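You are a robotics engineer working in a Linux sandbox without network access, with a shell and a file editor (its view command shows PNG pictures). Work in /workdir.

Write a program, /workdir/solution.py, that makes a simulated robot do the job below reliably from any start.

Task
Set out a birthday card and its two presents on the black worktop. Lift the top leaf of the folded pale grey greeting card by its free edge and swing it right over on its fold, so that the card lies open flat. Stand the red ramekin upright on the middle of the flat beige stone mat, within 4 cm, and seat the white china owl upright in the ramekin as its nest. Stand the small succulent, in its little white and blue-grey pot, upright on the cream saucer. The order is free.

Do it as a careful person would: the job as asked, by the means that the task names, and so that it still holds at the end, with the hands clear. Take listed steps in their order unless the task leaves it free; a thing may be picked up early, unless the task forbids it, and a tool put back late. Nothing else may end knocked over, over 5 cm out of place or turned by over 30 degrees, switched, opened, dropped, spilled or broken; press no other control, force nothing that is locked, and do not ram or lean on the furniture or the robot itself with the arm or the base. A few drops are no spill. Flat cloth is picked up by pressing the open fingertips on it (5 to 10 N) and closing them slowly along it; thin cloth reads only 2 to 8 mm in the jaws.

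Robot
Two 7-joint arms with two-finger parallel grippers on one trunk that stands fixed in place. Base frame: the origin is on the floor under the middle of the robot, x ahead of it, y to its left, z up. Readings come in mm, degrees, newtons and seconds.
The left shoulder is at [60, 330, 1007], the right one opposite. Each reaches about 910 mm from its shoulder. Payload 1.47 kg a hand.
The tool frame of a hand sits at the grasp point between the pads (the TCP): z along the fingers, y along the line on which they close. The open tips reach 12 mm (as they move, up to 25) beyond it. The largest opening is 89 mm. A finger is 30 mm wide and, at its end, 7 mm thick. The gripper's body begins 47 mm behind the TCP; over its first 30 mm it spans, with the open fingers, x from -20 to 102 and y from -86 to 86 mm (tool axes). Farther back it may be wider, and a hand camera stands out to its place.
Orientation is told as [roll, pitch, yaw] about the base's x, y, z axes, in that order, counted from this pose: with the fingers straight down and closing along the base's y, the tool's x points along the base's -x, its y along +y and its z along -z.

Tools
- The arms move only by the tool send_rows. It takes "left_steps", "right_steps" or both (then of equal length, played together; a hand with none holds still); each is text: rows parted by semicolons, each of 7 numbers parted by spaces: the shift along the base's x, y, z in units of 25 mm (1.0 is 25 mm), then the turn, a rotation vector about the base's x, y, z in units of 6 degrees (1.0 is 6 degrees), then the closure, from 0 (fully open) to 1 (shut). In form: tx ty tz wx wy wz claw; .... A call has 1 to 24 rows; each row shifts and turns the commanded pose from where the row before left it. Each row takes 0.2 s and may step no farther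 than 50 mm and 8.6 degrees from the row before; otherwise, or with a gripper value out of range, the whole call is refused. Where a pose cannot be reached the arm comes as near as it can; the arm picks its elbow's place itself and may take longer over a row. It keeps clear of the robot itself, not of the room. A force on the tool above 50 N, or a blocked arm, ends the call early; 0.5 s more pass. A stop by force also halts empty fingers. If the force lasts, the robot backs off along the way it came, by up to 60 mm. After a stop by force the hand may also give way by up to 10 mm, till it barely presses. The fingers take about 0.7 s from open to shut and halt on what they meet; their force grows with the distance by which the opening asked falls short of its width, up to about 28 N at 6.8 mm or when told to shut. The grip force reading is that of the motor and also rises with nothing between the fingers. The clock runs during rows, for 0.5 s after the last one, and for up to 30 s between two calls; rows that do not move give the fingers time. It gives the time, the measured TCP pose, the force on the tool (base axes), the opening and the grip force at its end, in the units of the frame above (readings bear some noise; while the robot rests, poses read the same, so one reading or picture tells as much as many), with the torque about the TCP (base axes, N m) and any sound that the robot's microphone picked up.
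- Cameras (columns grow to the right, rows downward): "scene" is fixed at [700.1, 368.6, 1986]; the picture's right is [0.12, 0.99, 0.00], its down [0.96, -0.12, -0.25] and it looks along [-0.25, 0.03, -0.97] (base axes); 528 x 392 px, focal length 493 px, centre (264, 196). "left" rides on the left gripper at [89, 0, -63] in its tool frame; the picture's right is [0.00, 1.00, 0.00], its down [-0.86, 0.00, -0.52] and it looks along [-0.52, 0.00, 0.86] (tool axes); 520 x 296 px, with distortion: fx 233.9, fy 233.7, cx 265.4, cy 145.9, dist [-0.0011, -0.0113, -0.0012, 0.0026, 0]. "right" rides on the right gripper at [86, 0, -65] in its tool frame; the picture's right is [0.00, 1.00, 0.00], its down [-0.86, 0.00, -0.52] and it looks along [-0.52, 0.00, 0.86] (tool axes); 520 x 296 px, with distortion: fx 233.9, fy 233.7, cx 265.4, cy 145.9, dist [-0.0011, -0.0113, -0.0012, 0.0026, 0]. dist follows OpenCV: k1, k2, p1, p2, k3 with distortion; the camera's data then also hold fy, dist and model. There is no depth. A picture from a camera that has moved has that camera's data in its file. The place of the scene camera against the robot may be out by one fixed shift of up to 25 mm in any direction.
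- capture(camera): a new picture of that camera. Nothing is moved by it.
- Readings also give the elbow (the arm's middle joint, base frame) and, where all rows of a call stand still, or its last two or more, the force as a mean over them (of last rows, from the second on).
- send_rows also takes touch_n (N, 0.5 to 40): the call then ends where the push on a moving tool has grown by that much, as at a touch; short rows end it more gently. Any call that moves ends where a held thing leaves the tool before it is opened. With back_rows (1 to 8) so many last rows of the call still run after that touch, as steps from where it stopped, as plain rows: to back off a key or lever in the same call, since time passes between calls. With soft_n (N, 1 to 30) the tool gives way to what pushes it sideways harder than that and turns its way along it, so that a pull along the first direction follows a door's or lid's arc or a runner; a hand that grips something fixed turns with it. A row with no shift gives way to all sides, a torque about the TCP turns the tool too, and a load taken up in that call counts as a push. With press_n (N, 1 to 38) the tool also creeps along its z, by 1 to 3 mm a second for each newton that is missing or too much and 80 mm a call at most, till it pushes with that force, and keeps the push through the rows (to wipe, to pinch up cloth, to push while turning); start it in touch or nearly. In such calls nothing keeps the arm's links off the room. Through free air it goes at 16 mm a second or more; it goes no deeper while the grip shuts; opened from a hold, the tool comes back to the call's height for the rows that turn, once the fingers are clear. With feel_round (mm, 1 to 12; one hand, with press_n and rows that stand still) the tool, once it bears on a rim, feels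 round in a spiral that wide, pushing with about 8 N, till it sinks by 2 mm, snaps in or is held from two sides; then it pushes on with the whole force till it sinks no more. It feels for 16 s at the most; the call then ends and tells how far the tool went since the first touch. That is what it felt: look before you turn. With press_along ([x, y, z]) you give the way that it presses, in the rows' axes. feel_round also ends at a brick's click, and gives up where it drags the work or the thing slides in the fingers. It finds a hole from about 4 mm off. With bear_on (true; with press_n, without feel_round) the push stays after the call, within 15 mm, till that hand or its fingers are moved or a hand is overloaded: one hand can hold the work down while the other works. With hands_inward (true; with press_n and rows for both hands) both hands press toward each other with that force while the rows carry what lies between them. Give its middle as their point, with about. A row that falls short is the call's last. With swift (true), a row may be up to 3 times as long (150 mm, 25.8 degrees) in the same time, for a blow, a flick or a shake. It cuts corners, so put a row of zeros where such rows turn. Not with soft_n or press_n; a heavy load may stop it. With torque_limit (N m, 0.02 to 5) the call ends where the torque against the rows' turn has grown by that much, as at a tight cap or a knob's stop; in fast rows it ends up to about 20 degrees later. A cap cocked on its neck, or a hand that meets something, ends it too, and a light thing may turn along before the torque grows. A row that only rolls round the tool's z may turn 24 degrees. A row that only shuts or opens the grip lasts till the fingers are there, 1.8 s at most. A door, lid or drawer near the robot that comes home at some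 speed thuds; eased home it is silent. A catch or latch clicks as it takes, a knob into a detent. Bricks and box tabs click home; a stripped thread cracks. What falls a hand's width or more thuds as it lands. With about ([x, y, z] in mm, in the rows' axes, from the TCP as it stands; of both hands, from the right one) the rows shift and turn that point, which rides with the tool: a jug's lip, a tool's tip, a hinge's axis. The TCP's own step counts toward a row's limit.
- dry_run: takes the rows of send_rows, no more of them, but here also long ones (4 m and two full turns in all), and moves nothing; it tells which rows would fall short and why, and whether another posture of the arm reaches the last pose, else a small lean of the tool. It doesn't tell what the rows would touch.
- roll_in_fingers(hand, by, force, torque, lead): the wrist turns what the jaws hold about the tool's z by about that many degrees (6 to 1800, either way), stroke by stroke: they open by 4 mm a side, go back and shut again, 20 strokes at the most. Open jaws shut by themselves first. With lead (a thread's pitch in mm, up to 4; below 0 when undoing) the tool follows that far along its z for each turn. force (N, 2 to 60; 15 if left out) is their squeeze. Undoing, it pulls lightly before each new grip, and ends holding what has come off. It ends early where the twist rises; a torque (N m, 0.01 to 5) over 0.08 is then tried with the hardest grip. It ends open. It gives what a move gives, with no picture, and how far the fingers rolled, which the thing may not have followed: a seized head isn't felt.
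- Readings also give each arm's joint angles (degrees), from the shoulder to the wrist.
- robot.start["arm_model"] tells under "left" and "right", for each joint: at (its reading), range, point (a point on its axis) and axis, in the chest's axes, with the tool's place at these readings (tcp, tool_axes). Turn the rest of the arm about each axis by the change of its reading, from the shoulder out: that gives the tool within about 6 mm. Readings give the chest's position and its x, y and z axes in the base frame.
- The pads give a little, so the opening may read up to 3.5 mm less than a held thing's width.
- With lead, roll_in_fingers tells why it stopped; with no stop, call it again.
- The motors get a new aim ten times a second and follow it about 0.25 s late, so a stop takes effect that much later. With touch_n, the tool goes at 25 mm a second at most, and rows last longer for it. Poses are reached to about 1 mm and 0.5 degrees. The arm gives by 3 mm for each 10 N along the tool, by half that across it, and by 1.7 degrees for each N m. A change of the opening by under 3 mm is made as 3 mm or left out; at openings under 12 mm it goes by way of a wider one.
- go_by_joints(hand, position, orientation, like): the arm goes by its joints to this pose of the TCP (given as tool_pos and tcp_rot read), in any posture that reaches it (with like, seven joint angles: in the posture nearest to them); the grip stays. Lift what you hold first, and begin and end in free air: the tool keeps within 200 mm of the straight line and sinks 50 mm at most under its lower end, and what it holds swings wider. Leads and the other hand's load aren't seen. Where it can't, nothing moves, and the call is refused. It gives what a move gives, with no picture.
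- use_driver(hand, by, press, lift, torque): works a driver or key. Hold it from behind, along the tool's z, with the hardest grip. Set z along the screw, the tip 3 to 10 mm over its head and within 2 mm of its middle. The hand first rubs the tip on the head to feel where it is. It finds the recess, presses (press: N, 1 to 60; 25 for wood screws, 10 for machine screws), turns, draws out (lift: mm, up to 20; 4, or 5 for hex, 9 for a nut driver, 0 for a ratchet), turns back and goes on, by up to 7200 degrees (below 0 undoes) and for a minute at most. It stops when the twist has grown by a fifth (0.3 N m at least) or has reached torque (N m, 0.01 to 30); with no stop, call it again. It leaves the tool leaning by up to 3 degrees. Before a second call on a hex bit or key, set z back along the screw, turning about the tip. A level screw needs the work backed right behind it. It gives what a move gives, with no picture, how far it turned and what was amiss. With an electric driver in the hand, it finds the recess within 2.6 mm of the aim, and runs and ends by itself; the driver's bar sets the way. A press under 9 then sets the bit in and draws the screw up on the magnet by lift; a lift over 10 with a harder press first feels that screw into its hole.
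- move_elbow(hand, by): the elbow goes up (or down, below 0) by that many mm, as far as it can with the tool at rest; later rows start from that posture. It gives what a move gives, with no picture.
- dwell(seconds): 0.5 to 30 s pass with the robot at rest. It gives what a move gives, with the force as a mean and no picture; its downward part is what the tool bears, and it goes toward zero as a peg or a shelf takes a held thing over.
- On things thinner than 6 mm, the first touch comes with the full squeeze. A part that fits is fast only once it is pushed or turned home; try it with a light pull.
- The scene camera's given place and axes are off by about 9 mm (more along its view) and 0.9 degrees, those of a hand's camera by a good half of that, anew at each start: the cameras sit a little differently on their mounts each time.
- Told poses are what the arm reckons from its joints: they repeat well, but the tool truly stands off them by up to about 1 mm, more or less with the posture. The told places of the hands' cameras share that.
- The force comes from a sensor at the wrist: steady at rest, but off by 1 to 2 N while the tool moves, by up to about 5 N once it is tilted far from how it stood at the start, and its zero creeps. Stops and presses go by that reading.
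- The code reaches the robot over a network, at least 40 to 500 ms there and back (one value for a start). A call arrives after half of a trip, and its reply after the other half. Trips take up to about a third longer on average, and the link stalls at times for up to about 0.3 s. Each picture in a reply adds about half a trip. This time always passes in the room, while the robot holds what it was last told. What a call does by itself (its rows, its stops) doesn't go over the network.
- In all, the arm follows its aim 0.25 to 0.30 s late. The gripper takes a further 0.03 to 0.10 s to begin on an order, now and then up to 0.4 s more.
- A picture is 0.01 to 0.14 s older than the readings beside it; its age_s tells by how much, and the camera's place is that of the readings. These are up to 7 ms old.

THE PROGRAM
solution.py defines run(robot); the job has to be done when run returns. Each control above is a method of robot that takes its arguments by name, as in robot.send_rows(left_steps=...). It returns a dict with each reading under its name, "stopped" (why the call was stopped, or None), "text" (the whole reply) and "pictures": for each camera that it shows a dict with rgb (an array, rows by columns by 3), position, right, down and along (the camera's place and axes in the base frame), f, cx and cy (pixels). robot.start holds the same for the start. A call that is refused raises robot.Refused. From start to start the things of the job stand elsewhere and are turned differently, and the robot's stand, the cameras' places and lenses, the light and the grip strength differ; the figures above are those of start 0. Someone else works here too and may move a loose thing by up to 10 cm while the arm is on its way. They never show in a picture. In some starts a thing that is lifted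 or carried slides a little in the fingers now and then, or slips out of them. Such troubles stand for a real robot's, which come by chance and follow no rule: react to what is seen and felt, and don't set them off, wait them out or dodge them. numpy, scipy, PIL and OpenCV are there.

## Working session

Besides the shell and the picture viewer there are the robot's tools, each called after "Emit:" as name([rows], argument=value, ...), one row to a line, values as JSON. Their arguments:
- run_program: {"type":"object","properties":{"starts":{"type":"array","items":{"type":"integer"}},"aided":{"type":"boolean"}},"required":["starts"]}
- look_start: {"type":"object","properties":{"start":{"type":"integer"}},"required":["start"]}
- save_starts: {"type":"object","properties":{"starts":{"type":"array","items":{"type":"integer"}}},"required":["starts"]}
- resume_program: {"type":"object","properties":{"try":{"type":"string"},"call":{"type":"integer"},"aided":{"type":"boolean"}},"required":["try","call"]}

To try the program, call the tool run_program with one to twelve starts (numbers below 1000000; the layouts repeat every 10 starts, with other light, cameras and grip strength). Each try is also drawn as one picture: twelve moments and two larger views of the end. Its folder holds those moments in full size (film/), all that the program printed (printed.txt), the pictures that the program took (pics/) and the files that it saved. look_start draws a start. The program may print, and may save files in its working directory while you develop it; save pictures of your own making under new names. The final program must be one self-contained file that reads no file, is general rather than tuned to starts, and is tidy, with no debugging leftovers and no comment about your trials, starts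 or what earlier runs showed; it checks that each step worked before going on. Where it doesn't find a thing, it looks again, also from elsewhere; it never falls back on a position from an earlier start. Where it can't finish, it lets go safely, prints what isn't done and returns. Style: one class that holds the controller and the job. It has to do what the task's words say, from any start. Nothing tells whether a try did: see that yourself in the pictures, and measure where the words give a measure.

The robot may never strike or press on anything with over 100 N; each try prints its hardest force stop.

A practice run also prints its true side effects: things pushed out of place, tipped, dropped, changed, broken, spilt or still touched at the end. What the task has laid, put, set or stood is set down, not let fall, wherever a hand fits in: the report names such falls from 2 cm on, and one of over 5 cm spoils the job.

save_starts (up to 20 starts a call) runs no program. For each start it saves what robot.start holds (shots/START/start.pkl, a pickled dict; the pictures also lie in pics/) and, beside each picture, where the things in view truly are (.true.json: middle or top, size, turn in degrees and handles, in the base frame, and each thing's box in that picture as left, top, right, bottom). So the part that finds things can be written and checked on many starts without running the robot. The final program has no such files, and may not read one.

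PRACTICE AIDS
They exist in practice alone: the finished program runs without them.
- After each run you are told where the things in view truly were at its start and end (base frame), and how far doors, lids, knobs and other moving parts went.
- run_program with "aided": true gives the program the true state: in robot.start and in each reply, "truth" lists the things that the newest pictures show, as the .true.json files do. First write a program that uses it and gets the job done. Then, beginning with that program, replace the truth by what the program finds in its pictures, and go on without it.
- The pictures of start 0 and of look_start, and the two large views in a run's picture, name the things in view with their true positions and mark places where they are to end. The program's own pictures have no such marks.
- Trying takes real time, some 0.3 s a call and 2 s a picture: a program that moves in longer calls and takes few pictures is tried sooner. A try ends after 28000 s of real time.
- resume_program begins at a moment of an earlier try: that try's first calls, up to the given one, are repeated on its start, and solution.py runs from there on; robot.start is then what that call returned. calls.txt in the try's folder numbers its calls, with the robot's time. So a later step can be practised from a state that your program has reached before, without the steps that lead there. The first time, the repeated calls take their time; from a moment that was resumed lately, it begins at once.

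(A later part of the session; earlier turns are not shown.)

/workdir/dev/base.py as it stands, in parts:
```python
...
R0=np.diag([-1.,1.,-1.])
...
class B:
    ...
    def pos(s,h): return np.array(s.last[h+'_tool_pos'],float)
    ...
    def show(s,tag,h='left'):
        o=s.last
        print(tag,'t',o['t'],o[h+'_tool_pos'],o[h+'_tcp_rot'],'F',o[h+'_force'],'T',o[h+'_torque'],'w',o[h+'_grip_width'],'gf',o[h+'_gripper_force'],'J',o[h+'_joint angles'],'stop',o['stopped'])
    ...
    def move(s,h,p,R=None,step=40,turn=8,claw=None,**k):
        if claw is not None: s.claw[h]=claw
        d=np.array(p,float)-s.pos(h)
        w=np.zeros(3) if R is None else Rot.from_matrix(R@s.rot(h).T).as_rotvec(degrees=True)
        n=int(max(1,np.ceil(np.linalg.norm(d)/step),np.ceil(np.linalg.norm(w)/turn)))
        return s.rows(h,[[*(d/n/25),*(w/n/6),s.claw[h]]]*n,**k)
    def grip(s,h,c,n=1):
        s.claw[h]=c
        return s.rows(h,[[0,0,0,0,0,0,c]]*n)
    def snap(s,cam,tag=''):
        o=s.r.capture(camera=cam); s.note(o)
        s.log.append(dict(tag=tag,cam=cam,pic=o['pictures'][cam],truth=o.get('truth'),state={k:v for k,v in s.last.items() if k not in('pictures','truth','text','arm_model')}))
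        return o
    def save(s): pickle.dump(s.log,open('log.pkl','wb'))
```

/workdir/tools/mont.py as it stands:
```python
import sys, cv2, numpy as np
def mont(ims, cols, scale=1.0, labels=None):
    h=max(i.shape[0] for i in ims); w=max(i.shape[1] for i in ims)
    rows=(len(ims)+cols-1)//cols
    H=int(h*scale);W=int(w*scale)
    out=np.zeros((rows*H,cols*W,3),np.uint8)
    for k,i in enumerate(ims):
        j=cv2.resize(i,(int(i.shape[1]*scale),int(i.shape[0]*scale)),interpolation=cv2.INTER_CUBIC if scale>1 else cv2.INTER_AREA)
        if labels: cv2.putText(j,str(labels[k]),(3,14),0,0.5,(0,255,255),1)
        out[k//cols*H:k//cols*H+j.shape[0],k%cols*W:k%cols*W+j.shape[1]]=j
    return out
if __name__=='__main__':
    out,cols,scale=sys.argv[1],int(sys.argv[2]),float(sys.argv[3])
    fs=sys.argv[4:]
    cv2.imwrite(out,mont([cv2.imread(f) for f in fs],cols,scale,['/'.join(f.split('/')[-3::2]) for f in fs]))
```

Emit:
run_program(starts=[15], aided=true)

```text
start 15: the program ran to its end; ended at 80 s after 76 calls; force stops 0; side effects: none; picture: runs/004_start15/film.png
truly, at the start (base frame, mm): greeting card back leaf middle [400.0, 245.0, 951.0], turned to 31.9 degrees (shut 0.0, open 180.0); ramekin middle [426.0, 489.0, 933.0], turned -63.0 degrees; stone plant mat middle [341.0, 723.0, 914.0], turned 77.0 degrees; white china owl middle [616.0, 523.0, 958.0], turned -104.0 degrees; ramekin top [426.0, 489.0, 918.0], turned -63.0 degrees; small succulent middle [669.0, 416.0, 956.0], turned -179.0 degrees; saucer top [657.0, 211.0, 916.0], turned -172.0 degrees; greeting card middle [400.0, 257.0, 910.0], turned 0.0 degrees; front left hob knob middle [360.0, -155.0, 862.0], turned to 0.0 degrees (shut 0.0, open -270.0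); two-tone candle jar middle [777.0, 611.0, 965.0], turned -90.0 degrees; rear left hob knob middle [360.0, -225.0, 862.0], turned to 0.0 degrees (shut 0.0, open -270.0)
truly, at the end (base frame, mm): greeting card back leaf middle [402.0, 109.0, 910.0], turned to 180.0 degrees (shut 0.0, open 180.0); ramekin middle [426.0, 489.0, 933.0], turned -63.0 degrees; stone plant mat middle [341.0, 723.0, 914.0], turned 77.0 degrees; white china owl middle [616.0, 523.0, 958.0], turned -104.0 degrees; ramekin top [426.0, 489.0, 918.0], turned -63.0 degrees; small succulent middle [669.0, 416.0, 956.0], turned -179.0 degrees; saucer top [657.0, 211.0, 916.0], turned -172.0 degrees; greeting card middle [402.0, 257.0, 910.0], turned 0.0 degrees; front left hob knob middle [360.0, -155.0, 862.0], turned to 0.0 degrees (shut 0.0, open -270.0); saucer middle [657.0, 211.0, 920.0], turned -172.0 degrees; rear left hob knob middle [360.0, -225.0, 862.0], turned to 0.0 degrees (shut 0.0, open -270.0); rear right hob knob middle [360.0, -295.0, 862.0], turned to 0.0 degrees (shut 0.0, open -270.0); grey butter dish cover middle [765.0, -158.0, 1010.0], turned -88.0 degrees; grey butter dish middle [765.0, -158.0, 974.0], turned -88.0 degrees; scone middle [688.0, -268.0, 985.0]
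truly, parts that move: greeting card back leaf turns from 0 (shut) to 180 (open) degrees: 31.9 at the start, 31.3 to 180 on the way, 180 at the end; front left hob knob turns from 0 (shut) to -270 (open) degrees: 0 at the start, 0 to 0 on the way, 0 at the end; rear left hob knob turns from 0 (shut) to -270 (open) degrees: 0 at the start, 0 to 0 on the way, 0 at the end; rear right hob knob turns from 0 (shut) to -270 (open) degrees: 0 at the start, 0 to 0 on the way, 0 at the end; front right hob knob turns from 0 (shut) to -270 (open) degrees: 0 at the start, 0 to 0 on the way, 0 at the end; left unit top drawer slides from 0 (shut) to 420 (open) mm: 0 at the start, 0 to 0 on the way, 0 at the end; left unit middle drawer slides from 0 (shut) to 420 (open) mm: 0 at the start, 0 to 0 on the way, 0 at the end
[-0.2, 0.1, 0.3]
push150 t 56.8 [400.0, 74.6, 993.0] [19.8, 0.1, 0.0] F [0.3, 0.4, 0.4] T [-0.07, 0.04, 0.04] w 0.0 gf 22.9 J [73.3, 0.5, -28.1, 117.0, 18.6, 49.8, -145.4] stop None
   leaf 180.0 [402.0, 183.0, 911.0] [402.0, 257.0, 910.0] 0.0 [98.2, -289.9, 1299.9] FL [-0.1, 0.4, 0.3]
push160 t 58.4 [400.0, 66.4, 973.2] [20.3, -0.3, 0.1] F [0.0, 0.1, 0.4] T [-0.02, -0.01, 0.03] w 0.0 gf 23.2 J [72.7, 0.2, -28.0, 120.8, 19.9, 46.0, -147.7] stop None
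   leaf 180.0 [402.0, 183.0, 911.0] [402.0, 257.0, 910.0] 0.0 [97.9, -292.1, 1300.0] FL [-0.2, 0.1, 0.6]
push170 t 59.9 [399.6, 60.7, 954.3] [20.3, 0.2, 0.1] F [0.1, -0.2, 0.3] T [0.02, 0.01, 0.03] w 0.0 gf 22.7 J [72.2, 1.0, -28.0, 122.9, 21.9, 44.0, -150.0] stop None
   leaf 180.0 [402.0, 183.0, 911.0] [402.0, 257.0, 910.0] 0.0 [99.1, -288.2, 1298.9] FL [-0.3, 0.0, 0.3]
push176 t 61.3 [399.7, 60.0, 942.3] [19.8, 0.1, 0.1] F [0.0, -0.1, 0.5] T [-0.02, 0.0, 0.03] w 0.0 gf 22.5 J [72.0, 2.1, -27.7, 123.7, 22.5, 42.7, -150.7] stop None
   leaf 180.0 [402.0, 183.0, 911.0] [402.0, 257.0, 910.0] 0.0 [101.0, -282.9, 1298.0] FL [-0.3, 0.2, 0.4]
STOP stopped in row 7 (right hand): the force on the tool changed by as much as was asked; the commanded pose now lies on the row's line, as far along as the tool got
flat t 63.6 [400.0, 60.4, 934.3] [19.8, 0.1, 0.1] F [0.0, -0.1, 1.3] T [-0.01, 0.01, 0.04] w 0.0 gf 22.6 J [71.8, 2.9, -27.4, 124.2, 23.6, 41.6, -151.7] stop stopped in row 7 (right hand): the force on the tool changed by as much as was asked; the commanded pose now lies on the row's line, as far along as the tool got
   leaf 180.0 [402.0, 183.0, 911.0] [402.0, 257.0, 910.0] 0.0 [102.0, -279.1, 1297.0] FL [-0.5, 0.1, 0.4]
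rel t 66.3 [399.5, 59.9, 1013.9] [19.8, 0.1, 0.1] F [0.0, -0.1, 0.2] T [0.01, 0.0, 0.03] w 0.0 gf 22.9 J [70.6, -2.7, -26.3, 116.8, 16.3, 52.8, -144.4] stop None
   leaf 180.0 [402.0, 183.0, 911.0] [402.0, 257.0, 910.0] 0.0 [92.8, -307.0, 1302.0] FL [-0.2, 0.1, 0.5]
rel2 t 68.9 [400.0, 60.2, 1014.4] [19.8, 0.1, 0.1] F [0.2, 0.0, 0.4] T [-0.02, 0.02, 0.03] w 0.0 gf 22.7 J [70.6, -2.6, -26.4, 116.7, 16.4, 52.9, -144.4] stop None
   leaf 180.0 [402.0, 183.0, 911.0] [402.0, 257.0, 910.0] 0.0 [92.8, -305.9, 1302.1] FL [-0.2, 0.3, -0.5]
wait t 79.9 [399.9, 60.1, 1014.4] [19.8, 0.1, 0.1] F [0.1, 0.0, 0.3] T [-0.01, 0.01, 0.03] w 0.0 gf 22.8 J [70.6, -2.6, -26.4, 116.7, 16.4, 52.9, -144.4] stop None
   leaf 180.0 [402.0, 183.0, 911.0] [402.0, 257.0, 910.0] 0.0 [92.8, -305.9, 1302.1] FL [-0.1, 0.1, -0.3]
```

```bash
cd /workdir; cut -c1-200 runs/004_start15/printed.txt | head -56; python3 tools/mont.py view/a.png 4 0.75 $(ls runs/004_start15/pics/*.png | tail -n +4 | head -28)
```

```text
grip t 9.5 [400.0, 309.5, 990.3] [-58.1, -0.1, 0.1] F [-0.6, 0.6, 0.7] T [-0.1, -0.1, 0.01] w 0.4 gf 23.2 J [-51.7, -9.8, 21.2, 134.8, 49.8, 94.0, 133.0] stop None
   leaf 31.3 [400.0, 182.0, 911.0] [400.0, 256.0, 910.0] 0.0 [74.1, 317.0, 1304.1] FL [-0.6, 0.6, 0.7]
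60 t 13.5 [400.4, 257.2, 1040.1] [-29.9, 0.1, -0.1] F [-1.1, 0.1, 1.7] T [-0.24, -0.06, -0.09] w 0.4 gf 23.1 J [-49.3, -31.6, 32.8, 131.4, 43.8, 90.2, 152.1] stop None
   leaf 59.1 [400.0, 182.0, 911.0] [400.0, 256.0, 910.0] 0.0 [5.9, 223.9, 1280.2] FL [-1.1, 0.1, 1.7]
open t 15.0 [400.0, 257.6, 1039.9] [-29.7, 0.1, 0.0] F [-0.2, 0.0, -0.3] T [-0.02, -0.05, -0.02] w 26.9 gf 0.1 J [-49.3, -31.8, 32.7, 131.6, 43.8, 90.0, 152.1] stop None
   leaf 59.1 [400.0, 182.0, 911.0] [400.0, 256.0, 910.0] 0.0 [4.9, 223.1, 1279.0] FL [-0.2, 0.0, -0.3]
out t 16.8 [399.2, 280.3, 1079.3] [-30.2, -0.1, 0.1] F [-0.1, -0.2, -0.2] T [0.02, -0.02, -0.03] w 26.9 gf 0.1 J [-50.5, -30.0, 28.7, 125.2, 40.9, 95.9, 152.5] stop None
   leaf 59.1 [400.0, 182.0, 911.0] [400.0, 256.0, 910.0] 0.0 [10.9, 232.0, 1284.1] FL [-0.1, -0.2, -0.2]
above t 19.6 [415.1, 324.9, 940.2] [-40.1, 0.0, 0.1] F [-0.4, 0.1, -0.7] T [-0.04, -0.06, 0.01] w 0.0 gf 22.7 J [-50.9, -11.7, 27.9, 136.9, 42.6, 77.6, 137.0] stop None
   leaf 59.1 [400.0, 182.0, 911.0] [400.0, 256.0, 910.0] 0.0 [70.2, 304.0, 1303.0] FL [-0.4, 0.1, -0.7]
STOP stopped in row 6 (left hand): the force on the tool changed by as much as was asked; the commanded pose now lies on the row's line, as far along as the tool got
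hold t 21.9 [414.6, 325.0, 932.3] [-39.8, -0.1, 0.2] F [-0.1, 0.3, 0.6] T [-0.08, -0.03, -0.03] w 0.0 gf 22.4 J [-50.7, -11.2, 28.1, 137.8, 42.7, 76.2, 136.5] stop stopped in row 6 (left hand): the fo
   leaf 59.1 [400.0, 182.0, 911.0] [400.0, 256.0, 910.0] 0.0 [71.9, 305.1, 1302.9] FL [-0.1, 0.3, 0.6]
rpre t 25.1 [360.0, 261.2, 1090.0] [0.0, -24.8, -0.2] F [0.3, -0.1, 0.0] T [0.03, 0.04, 0.0] w 35.9 gf 0.1 J [60.7, 35.1, 19.5, 54.3, -35.2, 86.4, -103.1] stop None
   leaf 59.0 [400.0, 182.0, 911.0] [401.0, 256.0, 910.0] 0.0 [147.0, -139.0, 1218.0] FL [-0.5, 0.1, 0.9]
rcage t 26.9 [385.8, 260.3, 1035.2] [-0.1, -25.3, 0.3] F [-0.1, 0.0, 0.5] T [0.02, 0.02, 0.0] w 35.9 gf 0.0 J [57.0, 34.7, 19.2, 64.2, -35.8, 76.8, -101.4] stop None
   leaf 57.8 [400.0, 182.0, 911.0] [401.0, 256.0, 910.0] 0.0 [159.1, -147.0, 1220.0] FL [-0.5, 0.5, 0.6]
r66 t 28.3 [384.1, 242.4, 1045.5] [0.2, -25.0, -0.3] F [0.2, -0.1, 0.4] T [0.03, 0.05, 0.0] w 35.9 gf 0.2 J [55.0, 30.2, 19.7, 69.5, -34.6, 75.7, -101.2] stop None
   leaf 57.9 [401.0, 182.0, 911.0] [401.0, 256.0, 910.0] 0.0 [155.2, -164.1, 1234.9] FL [-0.3, 0.1, 0.4]
r74 t 29.8 [384.6, 223.9, 1051.9] [0.1, -25.0, 0.2] F [0.0, 0.0, 0.5] T [0.02, 0.02, -0.01] w 35.9 gf 0.0 J [52.7, 25.9, 20.2, 75.1, -33.5, 73.9, -102.2] stop None
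   leaf 65.9 [401.0, 182.0, 911.0] [401.0, 256.0, 910.0] 0.0 [149.9, -182.0, 1248.9] FL [-0.5, 0.3, 0.6]
r82 t 31.2 [385.2, 203.4, 1056.6] [0.0, -25.0, -0.2] F [0.1, 0.1, 0.2] T [0.01, 0.02, -0.01] w 35.9 gf 0.0 J [50.7, 21.7, 20.5, 80.3, -32.3, 72.5, -102.5] stop None
   leaf 74.4 [401.0, 182.0, 911.0] [401.0, 256.0, 910.0] 0.0 [143.1, -199.2, 1261.0] FL [-0.4, 0.0, 0.7]
r90 t 32.6 [385.2, 183.6, 1058.5] [0.1, -25.0, -0.2] F [0.2, -0.1, 0.5] T [0.04, 0.04, 0.0] w 35.9 gf 0.1 J [48.6, 17.5, 20.6, 85.9, -31.0, 70.4, -103.2] stop None
   leaf 82.3 [401.0, 182.0, 911.0] [401.0, 256.0, 910.0] 0.0 [134.9, -217.1, 1272.0] FL [-0.7, 0.5, 0.8]
rgrip t 34.2 [385.7, 183.4, 1058.4] [-0.4, -24.9, 0.3] F [0.6, -0.9, 0.7] T [-0.14, 0.04, -0.04] w 0.4 gf 23.2 J [48.7, 17.7, 20.6, 85.5, -31.1, 70.8, -103.7] stop None
   leaf 89.2 [401.0, 183.0, 911.0] [401.0, 257.0, 910.0] 0.0 [135.9, -216.0, 1271.0] FL [-0.4, 0.8, 0.8]
r97 t 35.4 [384.4, 165.2, 1057.1] [7.9, -24.8, -3.4] F [1.1, 0.2, 0.3] T [0.08, 0.0, -0.14] w 0.4 gf 23.4 J [44.0, 8.9, 20.6, 98.8, -26.7, 58.0, -103.1] stop None
   leaf 97.4 [400.0, 184.0, 911.0] [400.0, 258.0, 910.0] 0.0 [115.0, -252.0, 1288.8] FL [-0.8, 0.5, 1.3]
r104 t 36.8 [384.9, 147.0, 1055.0] [15.5, -24.1, -6.5] F [-0.2, -0.4, 0.2] T [0.08, 0.02, -0.01] w 0.4 gf 22.8 J [40.8, 1.6, 19.5, 109.8, -21.6, 46.2, -104.7] stop None
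   leaf 104.9 [400.0, 184.0, 913.0] [400.0, 258.0, 911.0] 0.0 [91.9, -279.1, 1297.9] FL [-0.1, 0.7, 1.8]
r111 t 38.0 [385.4, 130.1, 1049.2] [22.9, -23.2, -9.4] F [0.2, 0.6, 0.6] T [0.06, 0.18, 0.07] w 0.4 gf 23.0 J [39.1, -4.2, 17.7, 119.8, -15.9, 34.6, -107.5] stop None
   leaf 111.7 [401.0, 184.0, 913.0] [400.0, 258.0, 911.0] 0.0 [71.8, -299.9, 1302.8] FL [0.0, -0.1, 2.0]
r118 t 39.2 [385.0, 113.2, 1041.8] [30.4, -21.9, -12.4] F [0.2, 1.0, 0.4] T [0.03, 0.1, 0.03] w 0.4 gf 22.9 J [39.2, -8.8, 15.0, 129.3, -8.9, 23.0, -111.8] stop None
   leaf 118.7 [400.0, 184.0, 912.0] [400.0, 258.0, 911.0] 0.0 [55.8, -316.1, 1304.2] FL [-0.4, -0.3, 1.9]
r125 t 40.6 [384.8, 98.3, 1032.5] [37.7, -20.3, -15.1] F [0.1, 0.4, 0.4] T [-0.02, 0.12, 0.06] w 0.4 gf 22.7 J [42.8, -11.6, 10.2, 137.6, 1.0, 11.7, -119.2] stop None
   leaf 125.5 [400.0, 184.0, 912.0] [400.0, 258.0, 911.0] 0.0 [48.2, -329.0, 1304.0] FL [-0.9, 0.1, 2.0]
r132 t 41.8 [385.1, 84.7, 1021.7] [44.7, -18.4, -17.2] F [0.2, 0.8, 0.4] T [-0.01, 0.06, -0.01] w 0.4 gf 23.1 J [56.6, -12.5, -2.3, 144.1, 18.0, 0.8, -134.2] stop None
   leaf 132.3 [400.0, 184.0, 912.0] [400.0, 258.0, 911.0] 0.0 [55.0, -341.0, 1303.9] FL [-1.0, 0.0, 2.0]
r139 t 43.2 [385.1, 70.2, 1008.2] [52.1, -16.1, -19.6] F [0.1, 1.5, 1.1] T [-0.03, 0.07, 0.03] w 0.4 gf 23.1 J [98.3, -16.7, -41.0, 149.5, 31.4, -12.9, -149.5] stop None
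   leaf 140.1 [400.0, 183.0, 913.0] [400.0, 257.0, 911.0] 0.0 [101.0, -371.1, 1298.9] FL [-0.2, -1.0, 2.4]
r146 t 44.4 [384.1, 61.1, 993.2] [58.3, -13.9, -20.9] F [0.1, 1.7, 0.6] T [-0.01, -0.03, 0.01] w 0.4 gf 23.1 J [119.4, -24.6, -65.1, 155.0, 18.5, -25.2, -144.4] stop None
   leaf 146.0 [399.0, 184.0, 911.0] [398.0, 258.0, 910.0] 0.0 [151.9, -396.1, 1283.0] FL [-0.1, -0.4, 1.0]
r153 t 45.6 [386.0, 51.0, 978.0] [65.1, -10.9, -22.9] F [0.4, 1.1, 0.8] T [-0.05, -0.07, -0.04] w 0.4 gf 23.2 J [131.9, -34.3, -81.8, 158.7, 8.8, -37.7, -143.9] stop None
   leaf 153.3 [401.0, 183.0, 912.0] [401.0, 257.0, 911.0] 0.0 [205.0, -414.2, 1253.0] FL [-1.4, 0.3, 1.7]
open t 47.2 [386.3, 50.7, 977.9] [65.1, -10.9, -22.8] F [0.1, 0.3, 0.7] T [-0.04, 0.02, 0.06] w 26.9 gf 0.0 J [131.8, -34.4, -81.9, 158.7, 8.7, -37.6, -144.0] stop None
   leaf 154.4 [401.0, 183.0, 911.0] [401.0, 257.0, 910.0] 0.0 [205.0, -414.2, 1253.0] FL [-0.3, 0.4, 0.1]
out t 49.5 [364.6, 10.3, 998.3] [65.1, -10.9, -22.8] F [-0.4, 0.5, 0.7] T [-0.05, 0.0, -0.01] w 26.9 gf 0.1 J [108.5, -37.4, -61.7, 166.6, 10.4, -31.5, -144.1] stop None
   leaf 154.6 [401.0, 183.0, 911.0] [401.0, 257.0, 910.0] 0.0 [153.9, -465.0, 1255.0] FL [-0.2, 0.0, 0.5]
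up t 51.9 [364.8, 10.1, 1077.7] [20.3, 0.1, 0.0] F [-0.2, -0.4, 0.0] T [0.05, -0.04, 0.02] w 0.0 gf 23.3 J [72.3, -17.7, -26.9, 120.2, 7.1, 61.3, -137.1] stop None
   leaf 180.0 [402.0, 182.0, 911.0] [401.0, 256.0, 910.0] 0.0 [69.0, -379.9, 1300.0] FL [-0.1, -0.1, 0.4]
push140 t 55.1 [400.5, 86.8, 1008.2] [19.7, 0.1, 0.1] F [0.0, 0.2, 0.7] T [-0.05, -0.02, 0.02] w 0.0 gf 22.7 J [73.8, 1.7, -28.1, 113.3, 18.4, 52.3, -143.9] stop None
   leaf 180.0 [402.0, 183.0, 911.0] [402.0, 257.0, 910.0] 0.0 [98.9, -283.9, 1299.0] FL [-0.2, 0.1, 0.3]
push150 t 56.8 [400.0, 74.6, 993.0] [19.8, 0.1, 0.0] F [0.3, 0.4, 0.4] T [-0.07, 0.04, 0.04] w 0.0 gf 22.9 J [73.3, 0.5, -28.1, 117.0, 18.6, 49.8, -145.4] stop None
   leaf 180.0 [402.0, 183.0, 911.0] [402.0, 257.0, 910.0] 0.0 [98.2, -289.9, 1299.9] FL [-0.1, 0.4, 0.3]
push160 t 58.4 [400.0, 66.4, 973.2] [20.3, -0.3, 0.1] F [0.0, 0.1, 0.4] T [-0.02, -0.01, 0.03] w 0.0 gf 23.2 J [72.7, 0.2, -28.0, 120.8, 19.9, 46.0, -147.7] stop None
```

View /workdir/view/a.png

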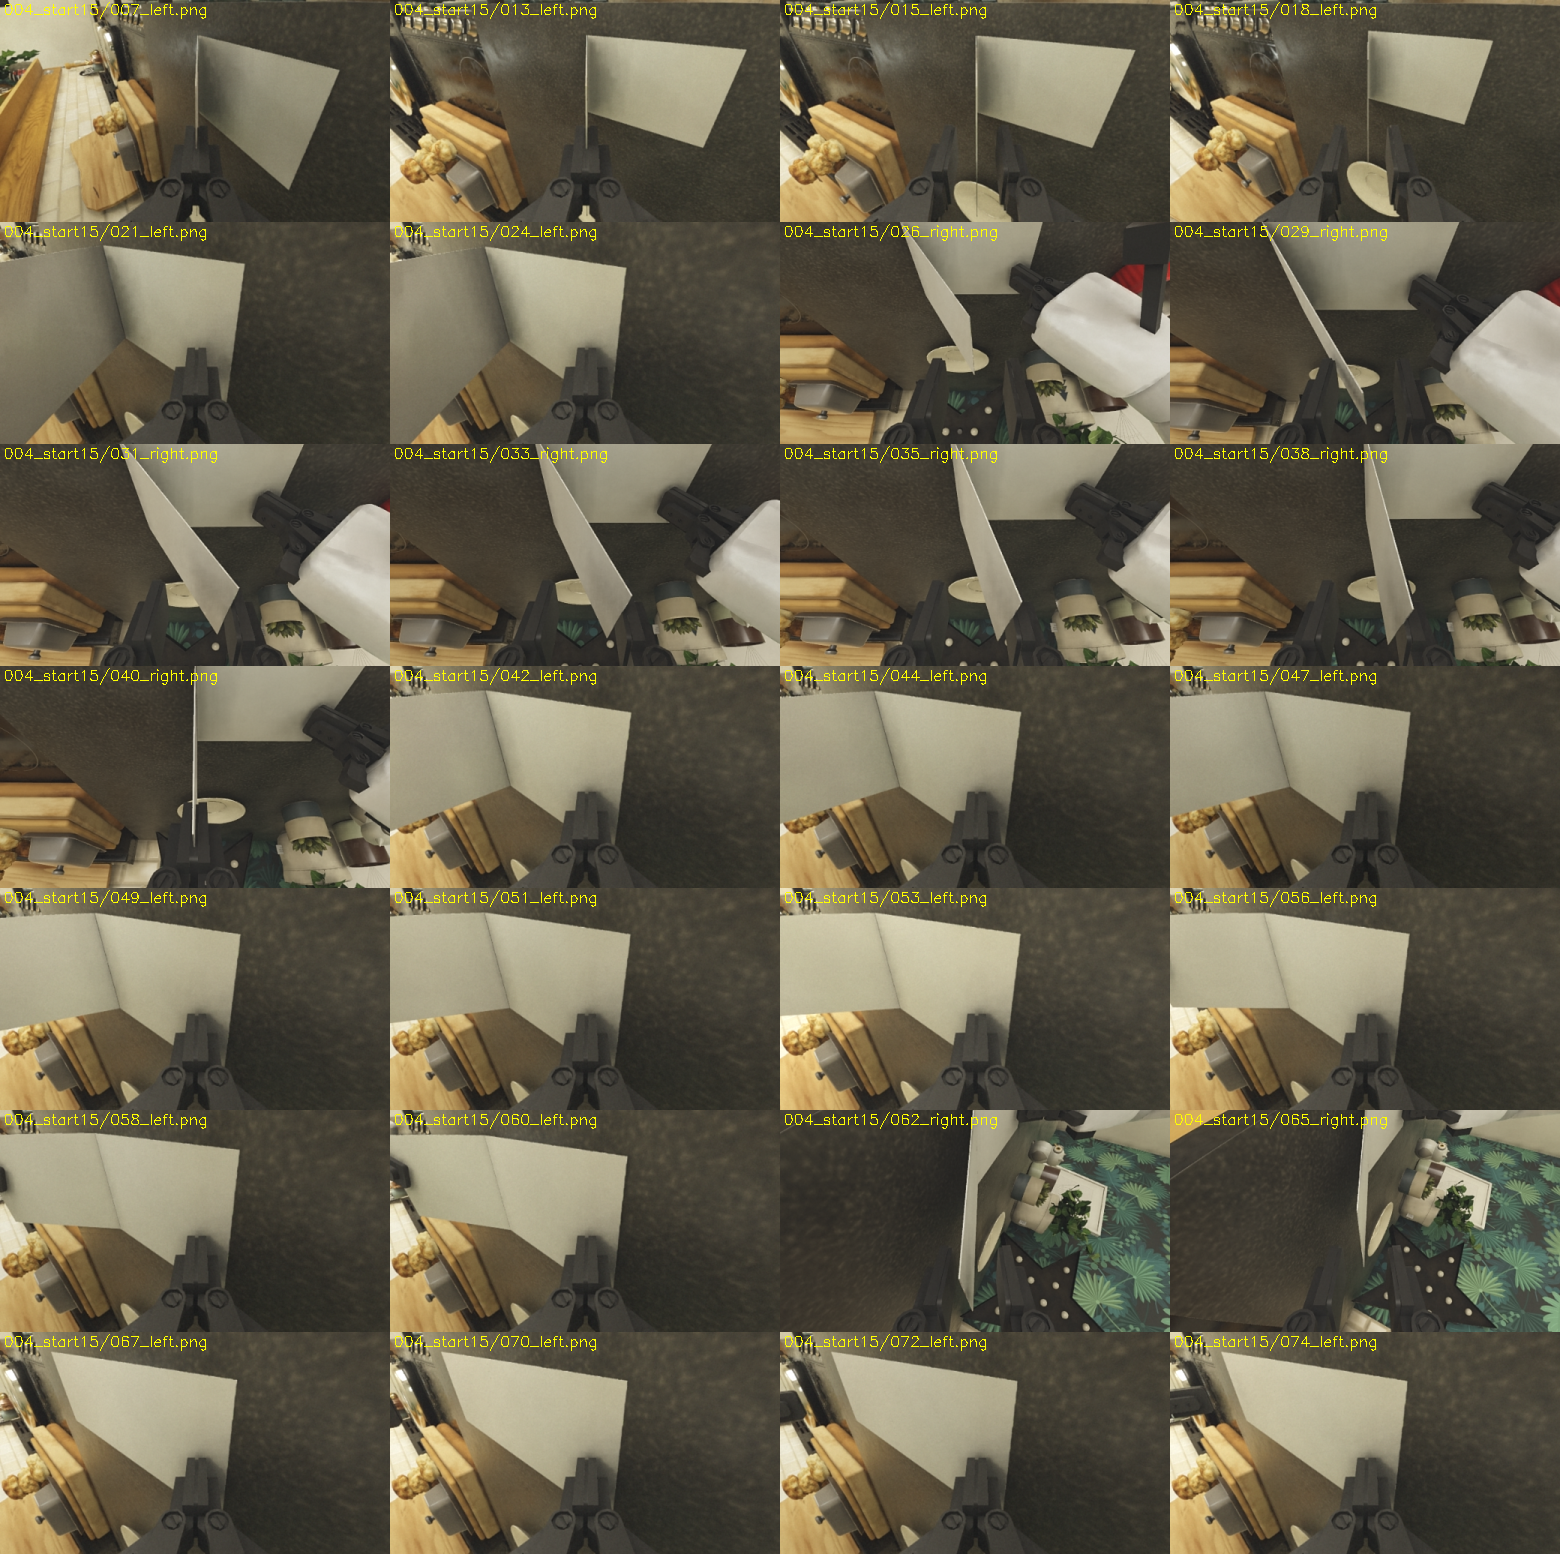

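```bash
cd /workdir; cat > tools/cam.py <<'E'
import numpy as np, cv2
def proj(p,X):
    d=np.asarray(X,float)-p['position']
    z=d@p['along']; x=d@p['right']/z; y=d@p['down']/z
    if 'dist' in p:
        k1,k2,p1,p2,k3=p['dist']; r=x*x+y*y; g=1+r*(k1+r*(k2+r*k3))
        x,y=x*g+2*p1*x*y+p2*(r+2*x*x), y*g+p1*(r+2*y*y)+2*p2*x*y
    return np.stack([p['cx']+p['f']*x,p['cy']+p.get('fy',p['f'])*y],-1)
def circle(c,r,z,n=90):
    a=np.linspace(0,2*np.pi,n); return np.stack([c[0]+r*np.cos(a),c[1]+r*np.sin(a),np.full(n,z)],-1)
E
cat > dev/e4.py <<'E'
def run(robot):
    b=B(robot); T=b.truth; h='left'
    b.move('right',[300,-330,1200])
    def look(c,d,el,az,tag):
        # camera looks at c from distance d, elevation el, heading az
        R=Rot.from_euler('z',az,degrees=True).as_matrix()@Rot.from_euler('y',-(58.8-el),degrees=True).as_matrix()@R0
        al=R@np.array([-0.518,0,0.855]); cp=np.array(c)-d*al
        p=cp-R@np.array([89,0,-63.])
        b.move(h,[p[0],p[1],max(p[2],1090)],R); b.move(h,p,R); b.show(tag); b.snap(h,tag); b.move(h,[p[0],p[1],max(p[2],1090)],R)
    for n in ('white china owl','small succulent','ramekin','saucer'):
        c=np.array(T[n]['centre']) if n in T else np.array(T[n+' top']['top'])
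        for el,az,d in ((90,0,230),(50,0,200),(30,0,210),(30,-60,210),(40,-100,210)):
            if n=='ramekin' and el<40: continue
            look(c+[0,0,25],d,el,az,n)
    b.save()
E
cat dev/base.py dev/e4.py > solution.py
```

```text
(no output)
```

Emit:
run_program(starts=[13], aided=true)

```text
start 13: the program ran to its end; ended at 73 s after 73 calls; force stops 0; side effects: none; picture: runs/005_start13/film.png
truly, at the start (base frame, mm): greeting card back leaf middle [350.0, 145.0, 951.0], turned to 31.9 degrees (shut 0.0, open 180.0); ramekin middle [326.0, 316.0, 933.0], turned 58.0 degrees; stone plant mat middle [464.0, 651.0, 914.0], turned 103.0 degrees; white china owl middle [631.0, 456.0, 958.0], turned -5.0 degrees; ramekin top [326.0, 316.0, 918.0], turned 58.0 degrees; small succulent middle [522.0, 316.0, 956.0], turned -113.0 degrees; saucer top [627.0, -34.0, 916.0], turned -95.0 degrees; rear left hob knob middle [310.0, -325.0, 862.0], turned to 0.0 degrees (shut 0.0, open -270.0); rear right hob knob middle [310.0, -395.0, 862.0], turned to 0.0 degrees (shut 0.0, open -270.0); front left hob knob middle [310.0, -255.0, 862.0], turned to 0.0 degrees (shut 0.0, open -270.0); front right hob knob middle [310.0, -465.0, 862.0], turned to 0.0 degrees (shut 0.0, open -270.0); scone middle [638.0, -368.0, 985.0]; greeting card middle [350.0, 157.0, 910.0], turned 0.0 degrees; top left oven knob middle [310.0, -555.0, 862.0], turned to 0.0 degrees (shut 0.0, open 270.0); scone middle [679.0, -396.0, 1024.0]; two-tone candle jar middle [727.0, 511.0, 965.0], turned -90.0 degrees
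truly, at the end (base frame, mm): greeting card back leaf middle [350.0, 145.0, 951.0], turned to 31.9 degrees (shut 0.0, open 180.0); ramekin middle [326.0, 316.0, 933.0], turned 58.0 degrees; stone plant mat middle [464.0, 651.0, 914.0], turned 103.0 degrees; white china owl middle [631.0, 456.0, 958.0], turned -5.0 degrees; ramekin top [326.0, 316.0, 918.0], turned 58.0 degrees; small succulent middle [522.0, 316.0, 956.0], turned -113.0 degrees; saucer top [627.0, -34.0, 916.0], turned -95.0 degrees; saucer middle [627.0, -34.0, 920.0], turned -95.0 degrees; black star lamp middle [871.0, 101.0, 1144.0], turned -90.0 degrees; grey butter dish cover middle [715.0, -258.0, 1010.0], turned -88.0 degrees; grey butter dish middle [715.0, -258.0, 974.0], turned -88.0 degrees; rear left hob knob middle [310.0, -325.0, 862.0], turned to 0.0 degrees (shut 0.0, open -270.0); rear right hob knob middle [310.0, -395.0, 862.0], turned to 0.0 degrees (shut 0.0, open -270.0); front left hob knob middle [310.0, -255.0, 862.0], turned to 0.0 degrees (shut 0.0, open -270.0); front right hob knob middle [310.0, -465.0, 862.0], turned to 0.0 degrees (shut 0.0, open -270.0); greeting card middle [350.0, 157.0, 910.0], turned 0.0 degrees
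truly, parts that move: greeting card back leaf turns from 0 (shut) to 180 (open) degrees: 31.9 at the start, 31.9 to 31.9 on the way, 31.9 at the end; rear left hob knob turns from 0 (shut) to -270 (open) degrees: 0 at the start, 0 to 0 on the way, 0 at the end; rear right hob knob turns from 0 (shut) to -270 (open) degrees: 0 at the start, 0 to 0 on the way, 0 at the end; front left hob knob turns from 0 (shut) to -270 (open) degrees: 0 at the start, 0 to 0 on the way, 0 at the end; front right hob knob turns from 0 (shut) to -270 (open) degrees: 0 at the start, 0 to 0 on the way, 0 at the end; top left oven knob turns from 0 (shut) to 270 (open) degrees: 0 at the start, 0 to 0 on the way, 0 at the end; left unit top drawer slides from 0 (shut) to 420 (open) mm: 0 at the start, 0 to 0 on the way, 0 at the end; star lamp button slides from 0 (shut) to 4 (open) mm: -0 at the start, -0 to -0 on the way, -0 at the end
1] w 88.9 gf 0.1 J [-32.8, 15.8, 2.0, 83.5, 28.5, 82.1, 84.8] stop None
white china owl t 17.7 [633.3, 512.1, 1089.6] [0.4, -19.8, -95.0] F [0.0, -0.2, -0.4] T [0.02, 0.01, 0.01] w 88.9 gf 0.0 J [-27.0, 51.1, 6.4, 20.8, 14.2, 116.5, 68.0] stop None
small succulent t 22.6 [576.6, 355.6, 1104.5] [-8.1, 21.6, -22.2] F [-0.4, -0.3, -0.2] T [0.04, -0.03, -0.02] w 88.9 gf 0.0 J [0.1, 46.6, -8.6, 23.3, 4.1, 133.2, 154.4] stop None
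small succulent t 26.7 [490.8, 316.3, 1085.0] [0.0, -8.8, 0.0] F [0.1, -0.3, -0.2] T [0.05, 0.01, 0.01] w 88.9 gf 0.1 J [-27.0, -18.4, 24.4, 116.8, 8.4, 71.4, 174.8] stop None
small succulent t 29.6 [449.2, 315.7, 1074.1] [0.1, -28.9, -0.2] F [0.0, -0.3, 0.1] T [0.05, 0.0, 0.03] w 88.9 gf 0.1 J [-24.6, -43.1, 21.6, 143.7, 22.3, 49.6, 164.7] stop None
small succulent t 33.6 [485.6, 380.0, 1074.4] [-0.1, -28.7, -59.8] F [0.4, -0.3, -0.1] T [0.03, 0.05, -0.01] w 88.9 gf 0.1 J [-10.1, -16.2, -9.4, 121.0, 27.1, 71.3, 93.0] stop None
small succulent t 37.1 [532.0, 370.8, 1084.9] [0.0, -18.9, -100.2] F [0.0, 0.1, -0.5] T [-0.04, 0.0, 0.0] w 88.9 gf 0.0 J [-5.9, 4.7, -8.4, 92.5, 17.8, 91.0, 64.5] stop None
ramekin t 42.4 [369.1, 315.1, 1087.9] [0.3, 31.4, 0.2] F [-0.2, -0.2, -0.9] T [0.01, 0.05, -0.01] w 88.9 gf 0.1 J [-61.7, -11.1, 57.5, 102.5, 5.9, 114.9, 173.8] stop None
ramekin t 45.7 [294.9, 315.0, 1063.0] [0.2, -8.6, 0.2] F [-0.2, -0.5, 0.2] T [0.08, -0.01, 0.01] w 88.9 gf 0.0 J [-44.4, -66.7, 24.4, 143.8, 26.8, 92.4, 150.6] stop None
ramekin t 50.6 [335.9, 370.1, 1062.4] [-0.1, -18.7, -99.9] F [-0.3, -0.5, -0.4] T [0.05, -0.04, 0.01] w 88.9 gf 0.1 J [-17.4, -32.3, -3.6, 130.8, 14.1, 91.2, 58.9] stop None
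saucer t 55.4 [561.5, 98.5, 1089.5] [-10.8, 15.8, -34.7] F [-0.1, 0.1, -0.4] T [-0.02, 0.01, 0.0] w 88.9 gf 0.0 J [16.2, 49.1, 21.3, 22.9, -7.1, 126.1, 176.2] stop None
saucer t 59.5 [584.1, 5.7, 1080.9] [-1.4, -0.7, -10.5] F [-0.4, -0.3, -0.2] T [0.04, -0.06, 0.0] w 88.9 gf 0.1 J [60.2, 69.5, -118.5, 50.2, 92.9, 124.0, 175.6] stop None
saucer t 63.2 [563.6, -22.0, 1078.0] [0.1, -19.9, -3.7] F [0.0, -0.8, 0.1] T [0.1, 0.02, 0.04] w 88.9 gf 0.0 J [82.7, 83.7, -127.7, 81.9, 90.2, 108.3, 175.3] stop None
saucer t 67.3 [590.4, 29.5, 1033.7] [0.1, -28.9, -60.0] F [0.2, -0.2, -0.3] T [0.01, 0.03, 0.0] w 88.9 gf 0.1 J [80.8, 81.0, -117.3, 99.9, 105.7, 108.9, 107.1] stop None
saucer t 71.5 [635.9, 22.2, 1045.6] [0.4, -19.1, -100.3] F [0.2, 0.0, -0.5] T [-0.01, 0.04, -0.01] w 88.9 gf 0.1 J [52.6, 71.0, -110.3, 55.2, 106.3, 120.9, 82.9] stop None
```

```bash
cd /workdir; cat > tools/ov1.py <<'E'
import sys; sys.path.insert(0,'tools')
from cam import *; from mont import mont
import pickle
L=pickle.load(open('runs/005_start13/log.pkl','rb'))
C={'white china owl':(631,456),'small succulent':(522,316),'ramekin':(326,316),'saucer':(627,-34)}
M={'white china owl':[],'small succulent':[(35,0),(37,30),(39,68)],'ramekin':[(38,0),(44.5,46),(41,46)],'saucer':[(75,20),(27,6)]}
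ims=[]
for e in L:
    p=e['pic']; c=C[e['tag']]; S=3
    im=cv2.resize(p['rgb'][...,::-1],None,fx=S,fy=S,interpolation=cv2.INTER_CUBIC)
    for r,z in M[e['tag']]:
        for u in proj(p,circle(c,r,910+z,60)): cv2.circle(im,tuple(int(v) for v in u*S),1,(0,255,0),-1)
    for z in range(0,101,10):
        u=proj(p,[c[0],c[1],910+z]); cv2.circle(im,tuple(int(v) for v in u*S),2,(0,0,255),-1)
    u=(proj(p,[c[0],c[1],950])*S).astype(int); im=cv2.copyMakeBorder(im,200,200,200,200,0)
    ims.append(im[u[1]:u[1]+400,u[0]:u[0]+400])
cv2.imwrite('view/a.png',mont(ims,4))
E
python3 tools/ov1.py
```

```text
(no output)
```

View /workdir/view/a.png

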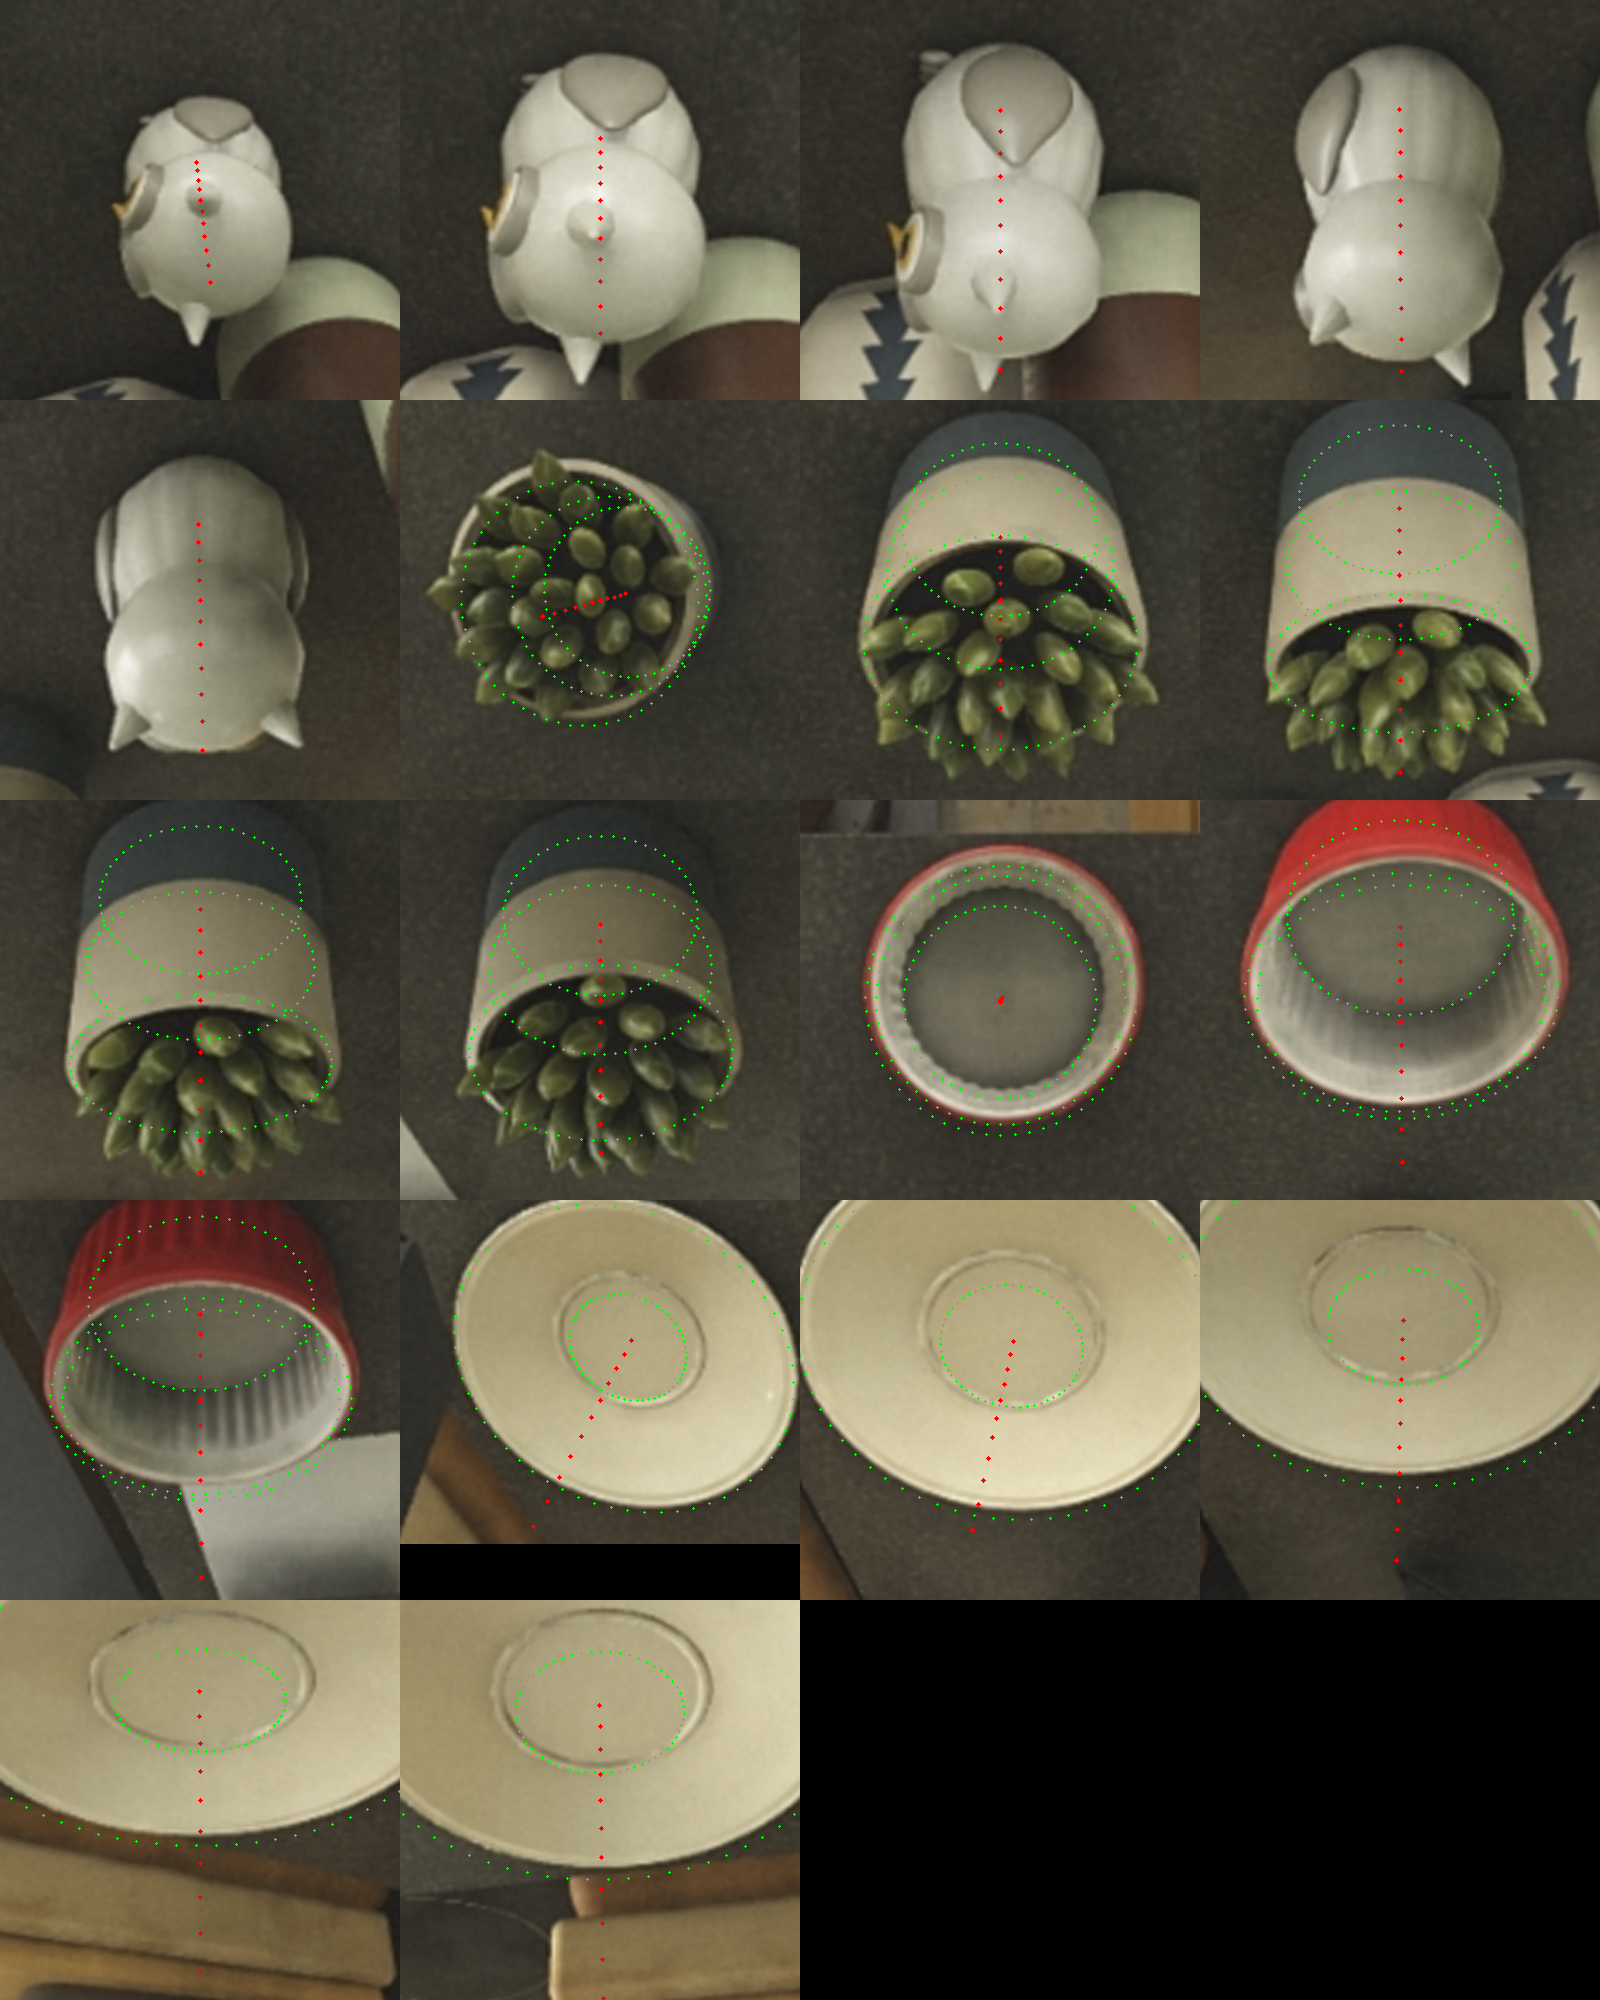

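```bash
cd /workdir; cat > dev/e5.py <<'E'
def run(robot):
    b=B(robot); T=b.truth; h='left'
    def st(tag,n,cam='left'):
        b.snap(cam,tag); b.show(tag); t=T[n]; print('    ',n,t['centre'],t['yaw'],t['tilt'],t['foot_top_z'])
    def RR(yaw,tilt=0): return Rot.from_euler('z',yaw,degrees=True).as_matrix()@Rot.from_euler('y',-tilt,degrees=True).as_matrix()@R0
    b.move('right',[300,-330,1200])
    o=robot.dry_run(left_steps='20 0 0 0 0 0 0; 10 0 0 0 0 0 0'); print(o)
    o=robot.dry_run(left_steps='2 0 0 0 0 0 0'); print(o)
    mat=np.array(T['stone plant mat']['centre']); sau=np.array(T['saucer top']['top'])
    # ramekin
    n='ramekin'; c=np.array(T[n]['centre']); R=RR(-20); off=-42*R[:,1]
    b.move(h,[*(c+off)[:2],1050],R,claw=0.55); st('hover',n)
    b.move(h,[*(c+off)[:2],950],R,step=10); st('down',n)
    b.grip(h,1); st('grip',n)
    b.move(h,b.pos(h)+[0,0,30],step=8); st('lift',n)
    R2=RR(10); off=-42*R2[:,1]
    b.move(h,[*(mat+off)[:2],980],R2,step=25); st('carry',n)
    b.move(h,b.pos(h)+[0,0,-40],step=2,touch_n=3); st('set',n)
    b.grip(h,0.6); st('open',n)
    b.move(h,b.pos(h)+[0,0,100],step=15); st('up',n)
    ram=np.array(T[n]['centre'])
    n='white china owl'; c=np.array(T[n]['centre']); R=RR(-10,15)
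    b.move(h,np.r_[c[:2],978]-90*R[:,2],R,claw=0); st('hover',n)
    b.move(h,[*c[:2],978],R,step=10); st('down',n)
    b.grip(h,1); st('grip',n)
    b.move(h,b.pos(h)+[0,0,30],step=8); st('lift',n)
    d=ram[:2]-c[:2]; d/=np.linalg.norm(d); R2=RR(10,15)
    b.move(h,[*(ram[:2]-100*d),1008],R2,step=25); st('carry',n)
    b.move(h,b.pos(h)+[0,0,38],step=10)
    b.move(h,[*ram[:2],1046],step=15); st('over',n)
    b.move(h,b.pos(h)+[0,0,-40],step=5,touch_n=3); st('in',n)
    b.move(h,b.pos(h)+[0,0,-30],step=2,touch_n=3); st('set',n)
    b.grip(h,0); st('open',n)
    b.move(h,b.pos(h)-90*R2[:,2],step=15); st('up',n)
    n='small succulent'; c=np.array(T[n]['centre']); R=RR(-25)
    b.move(h,[*c[:2],1060],R,claw=0); st('hover',n)
    b.move(h,[*c[:2],962],R,step=10); st('down',n)
    b.grip(h,1); st('grip',n)
    b.move(h,b.pos(h)+[0,0,35],step=8); st('lift',n)
    b.move(h,[*sau[:2],997],RR(-55),step=25); st('carry',n)
    b.move(h,b.pos(h)+[0,0,-45],step=2,touch_n=3); st('set',n)
    b.grip(h,0); st('open',n)
    b.move(h,b.pos(h)+[0,0,70],step=10); st('up',n)
    b.move(h,[400,200,1150],RR(-90))
    b.move('right',[400,-100,1130],Rot.from_euler('z',90,degrees=True).as_matrix()@RR(0,58.8))
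    for c in (0,0.5,1):
        b.grip(h,c); b.snap('right','gripper'); b.show('g')
    b.move(h,[400,200,1150],RR(-180))
    b.snap('right','gripper'); b.show('g')
    b.save()
E
cat dev/base.py dev/e5.py > solution.py
```

```text
(no output)
```

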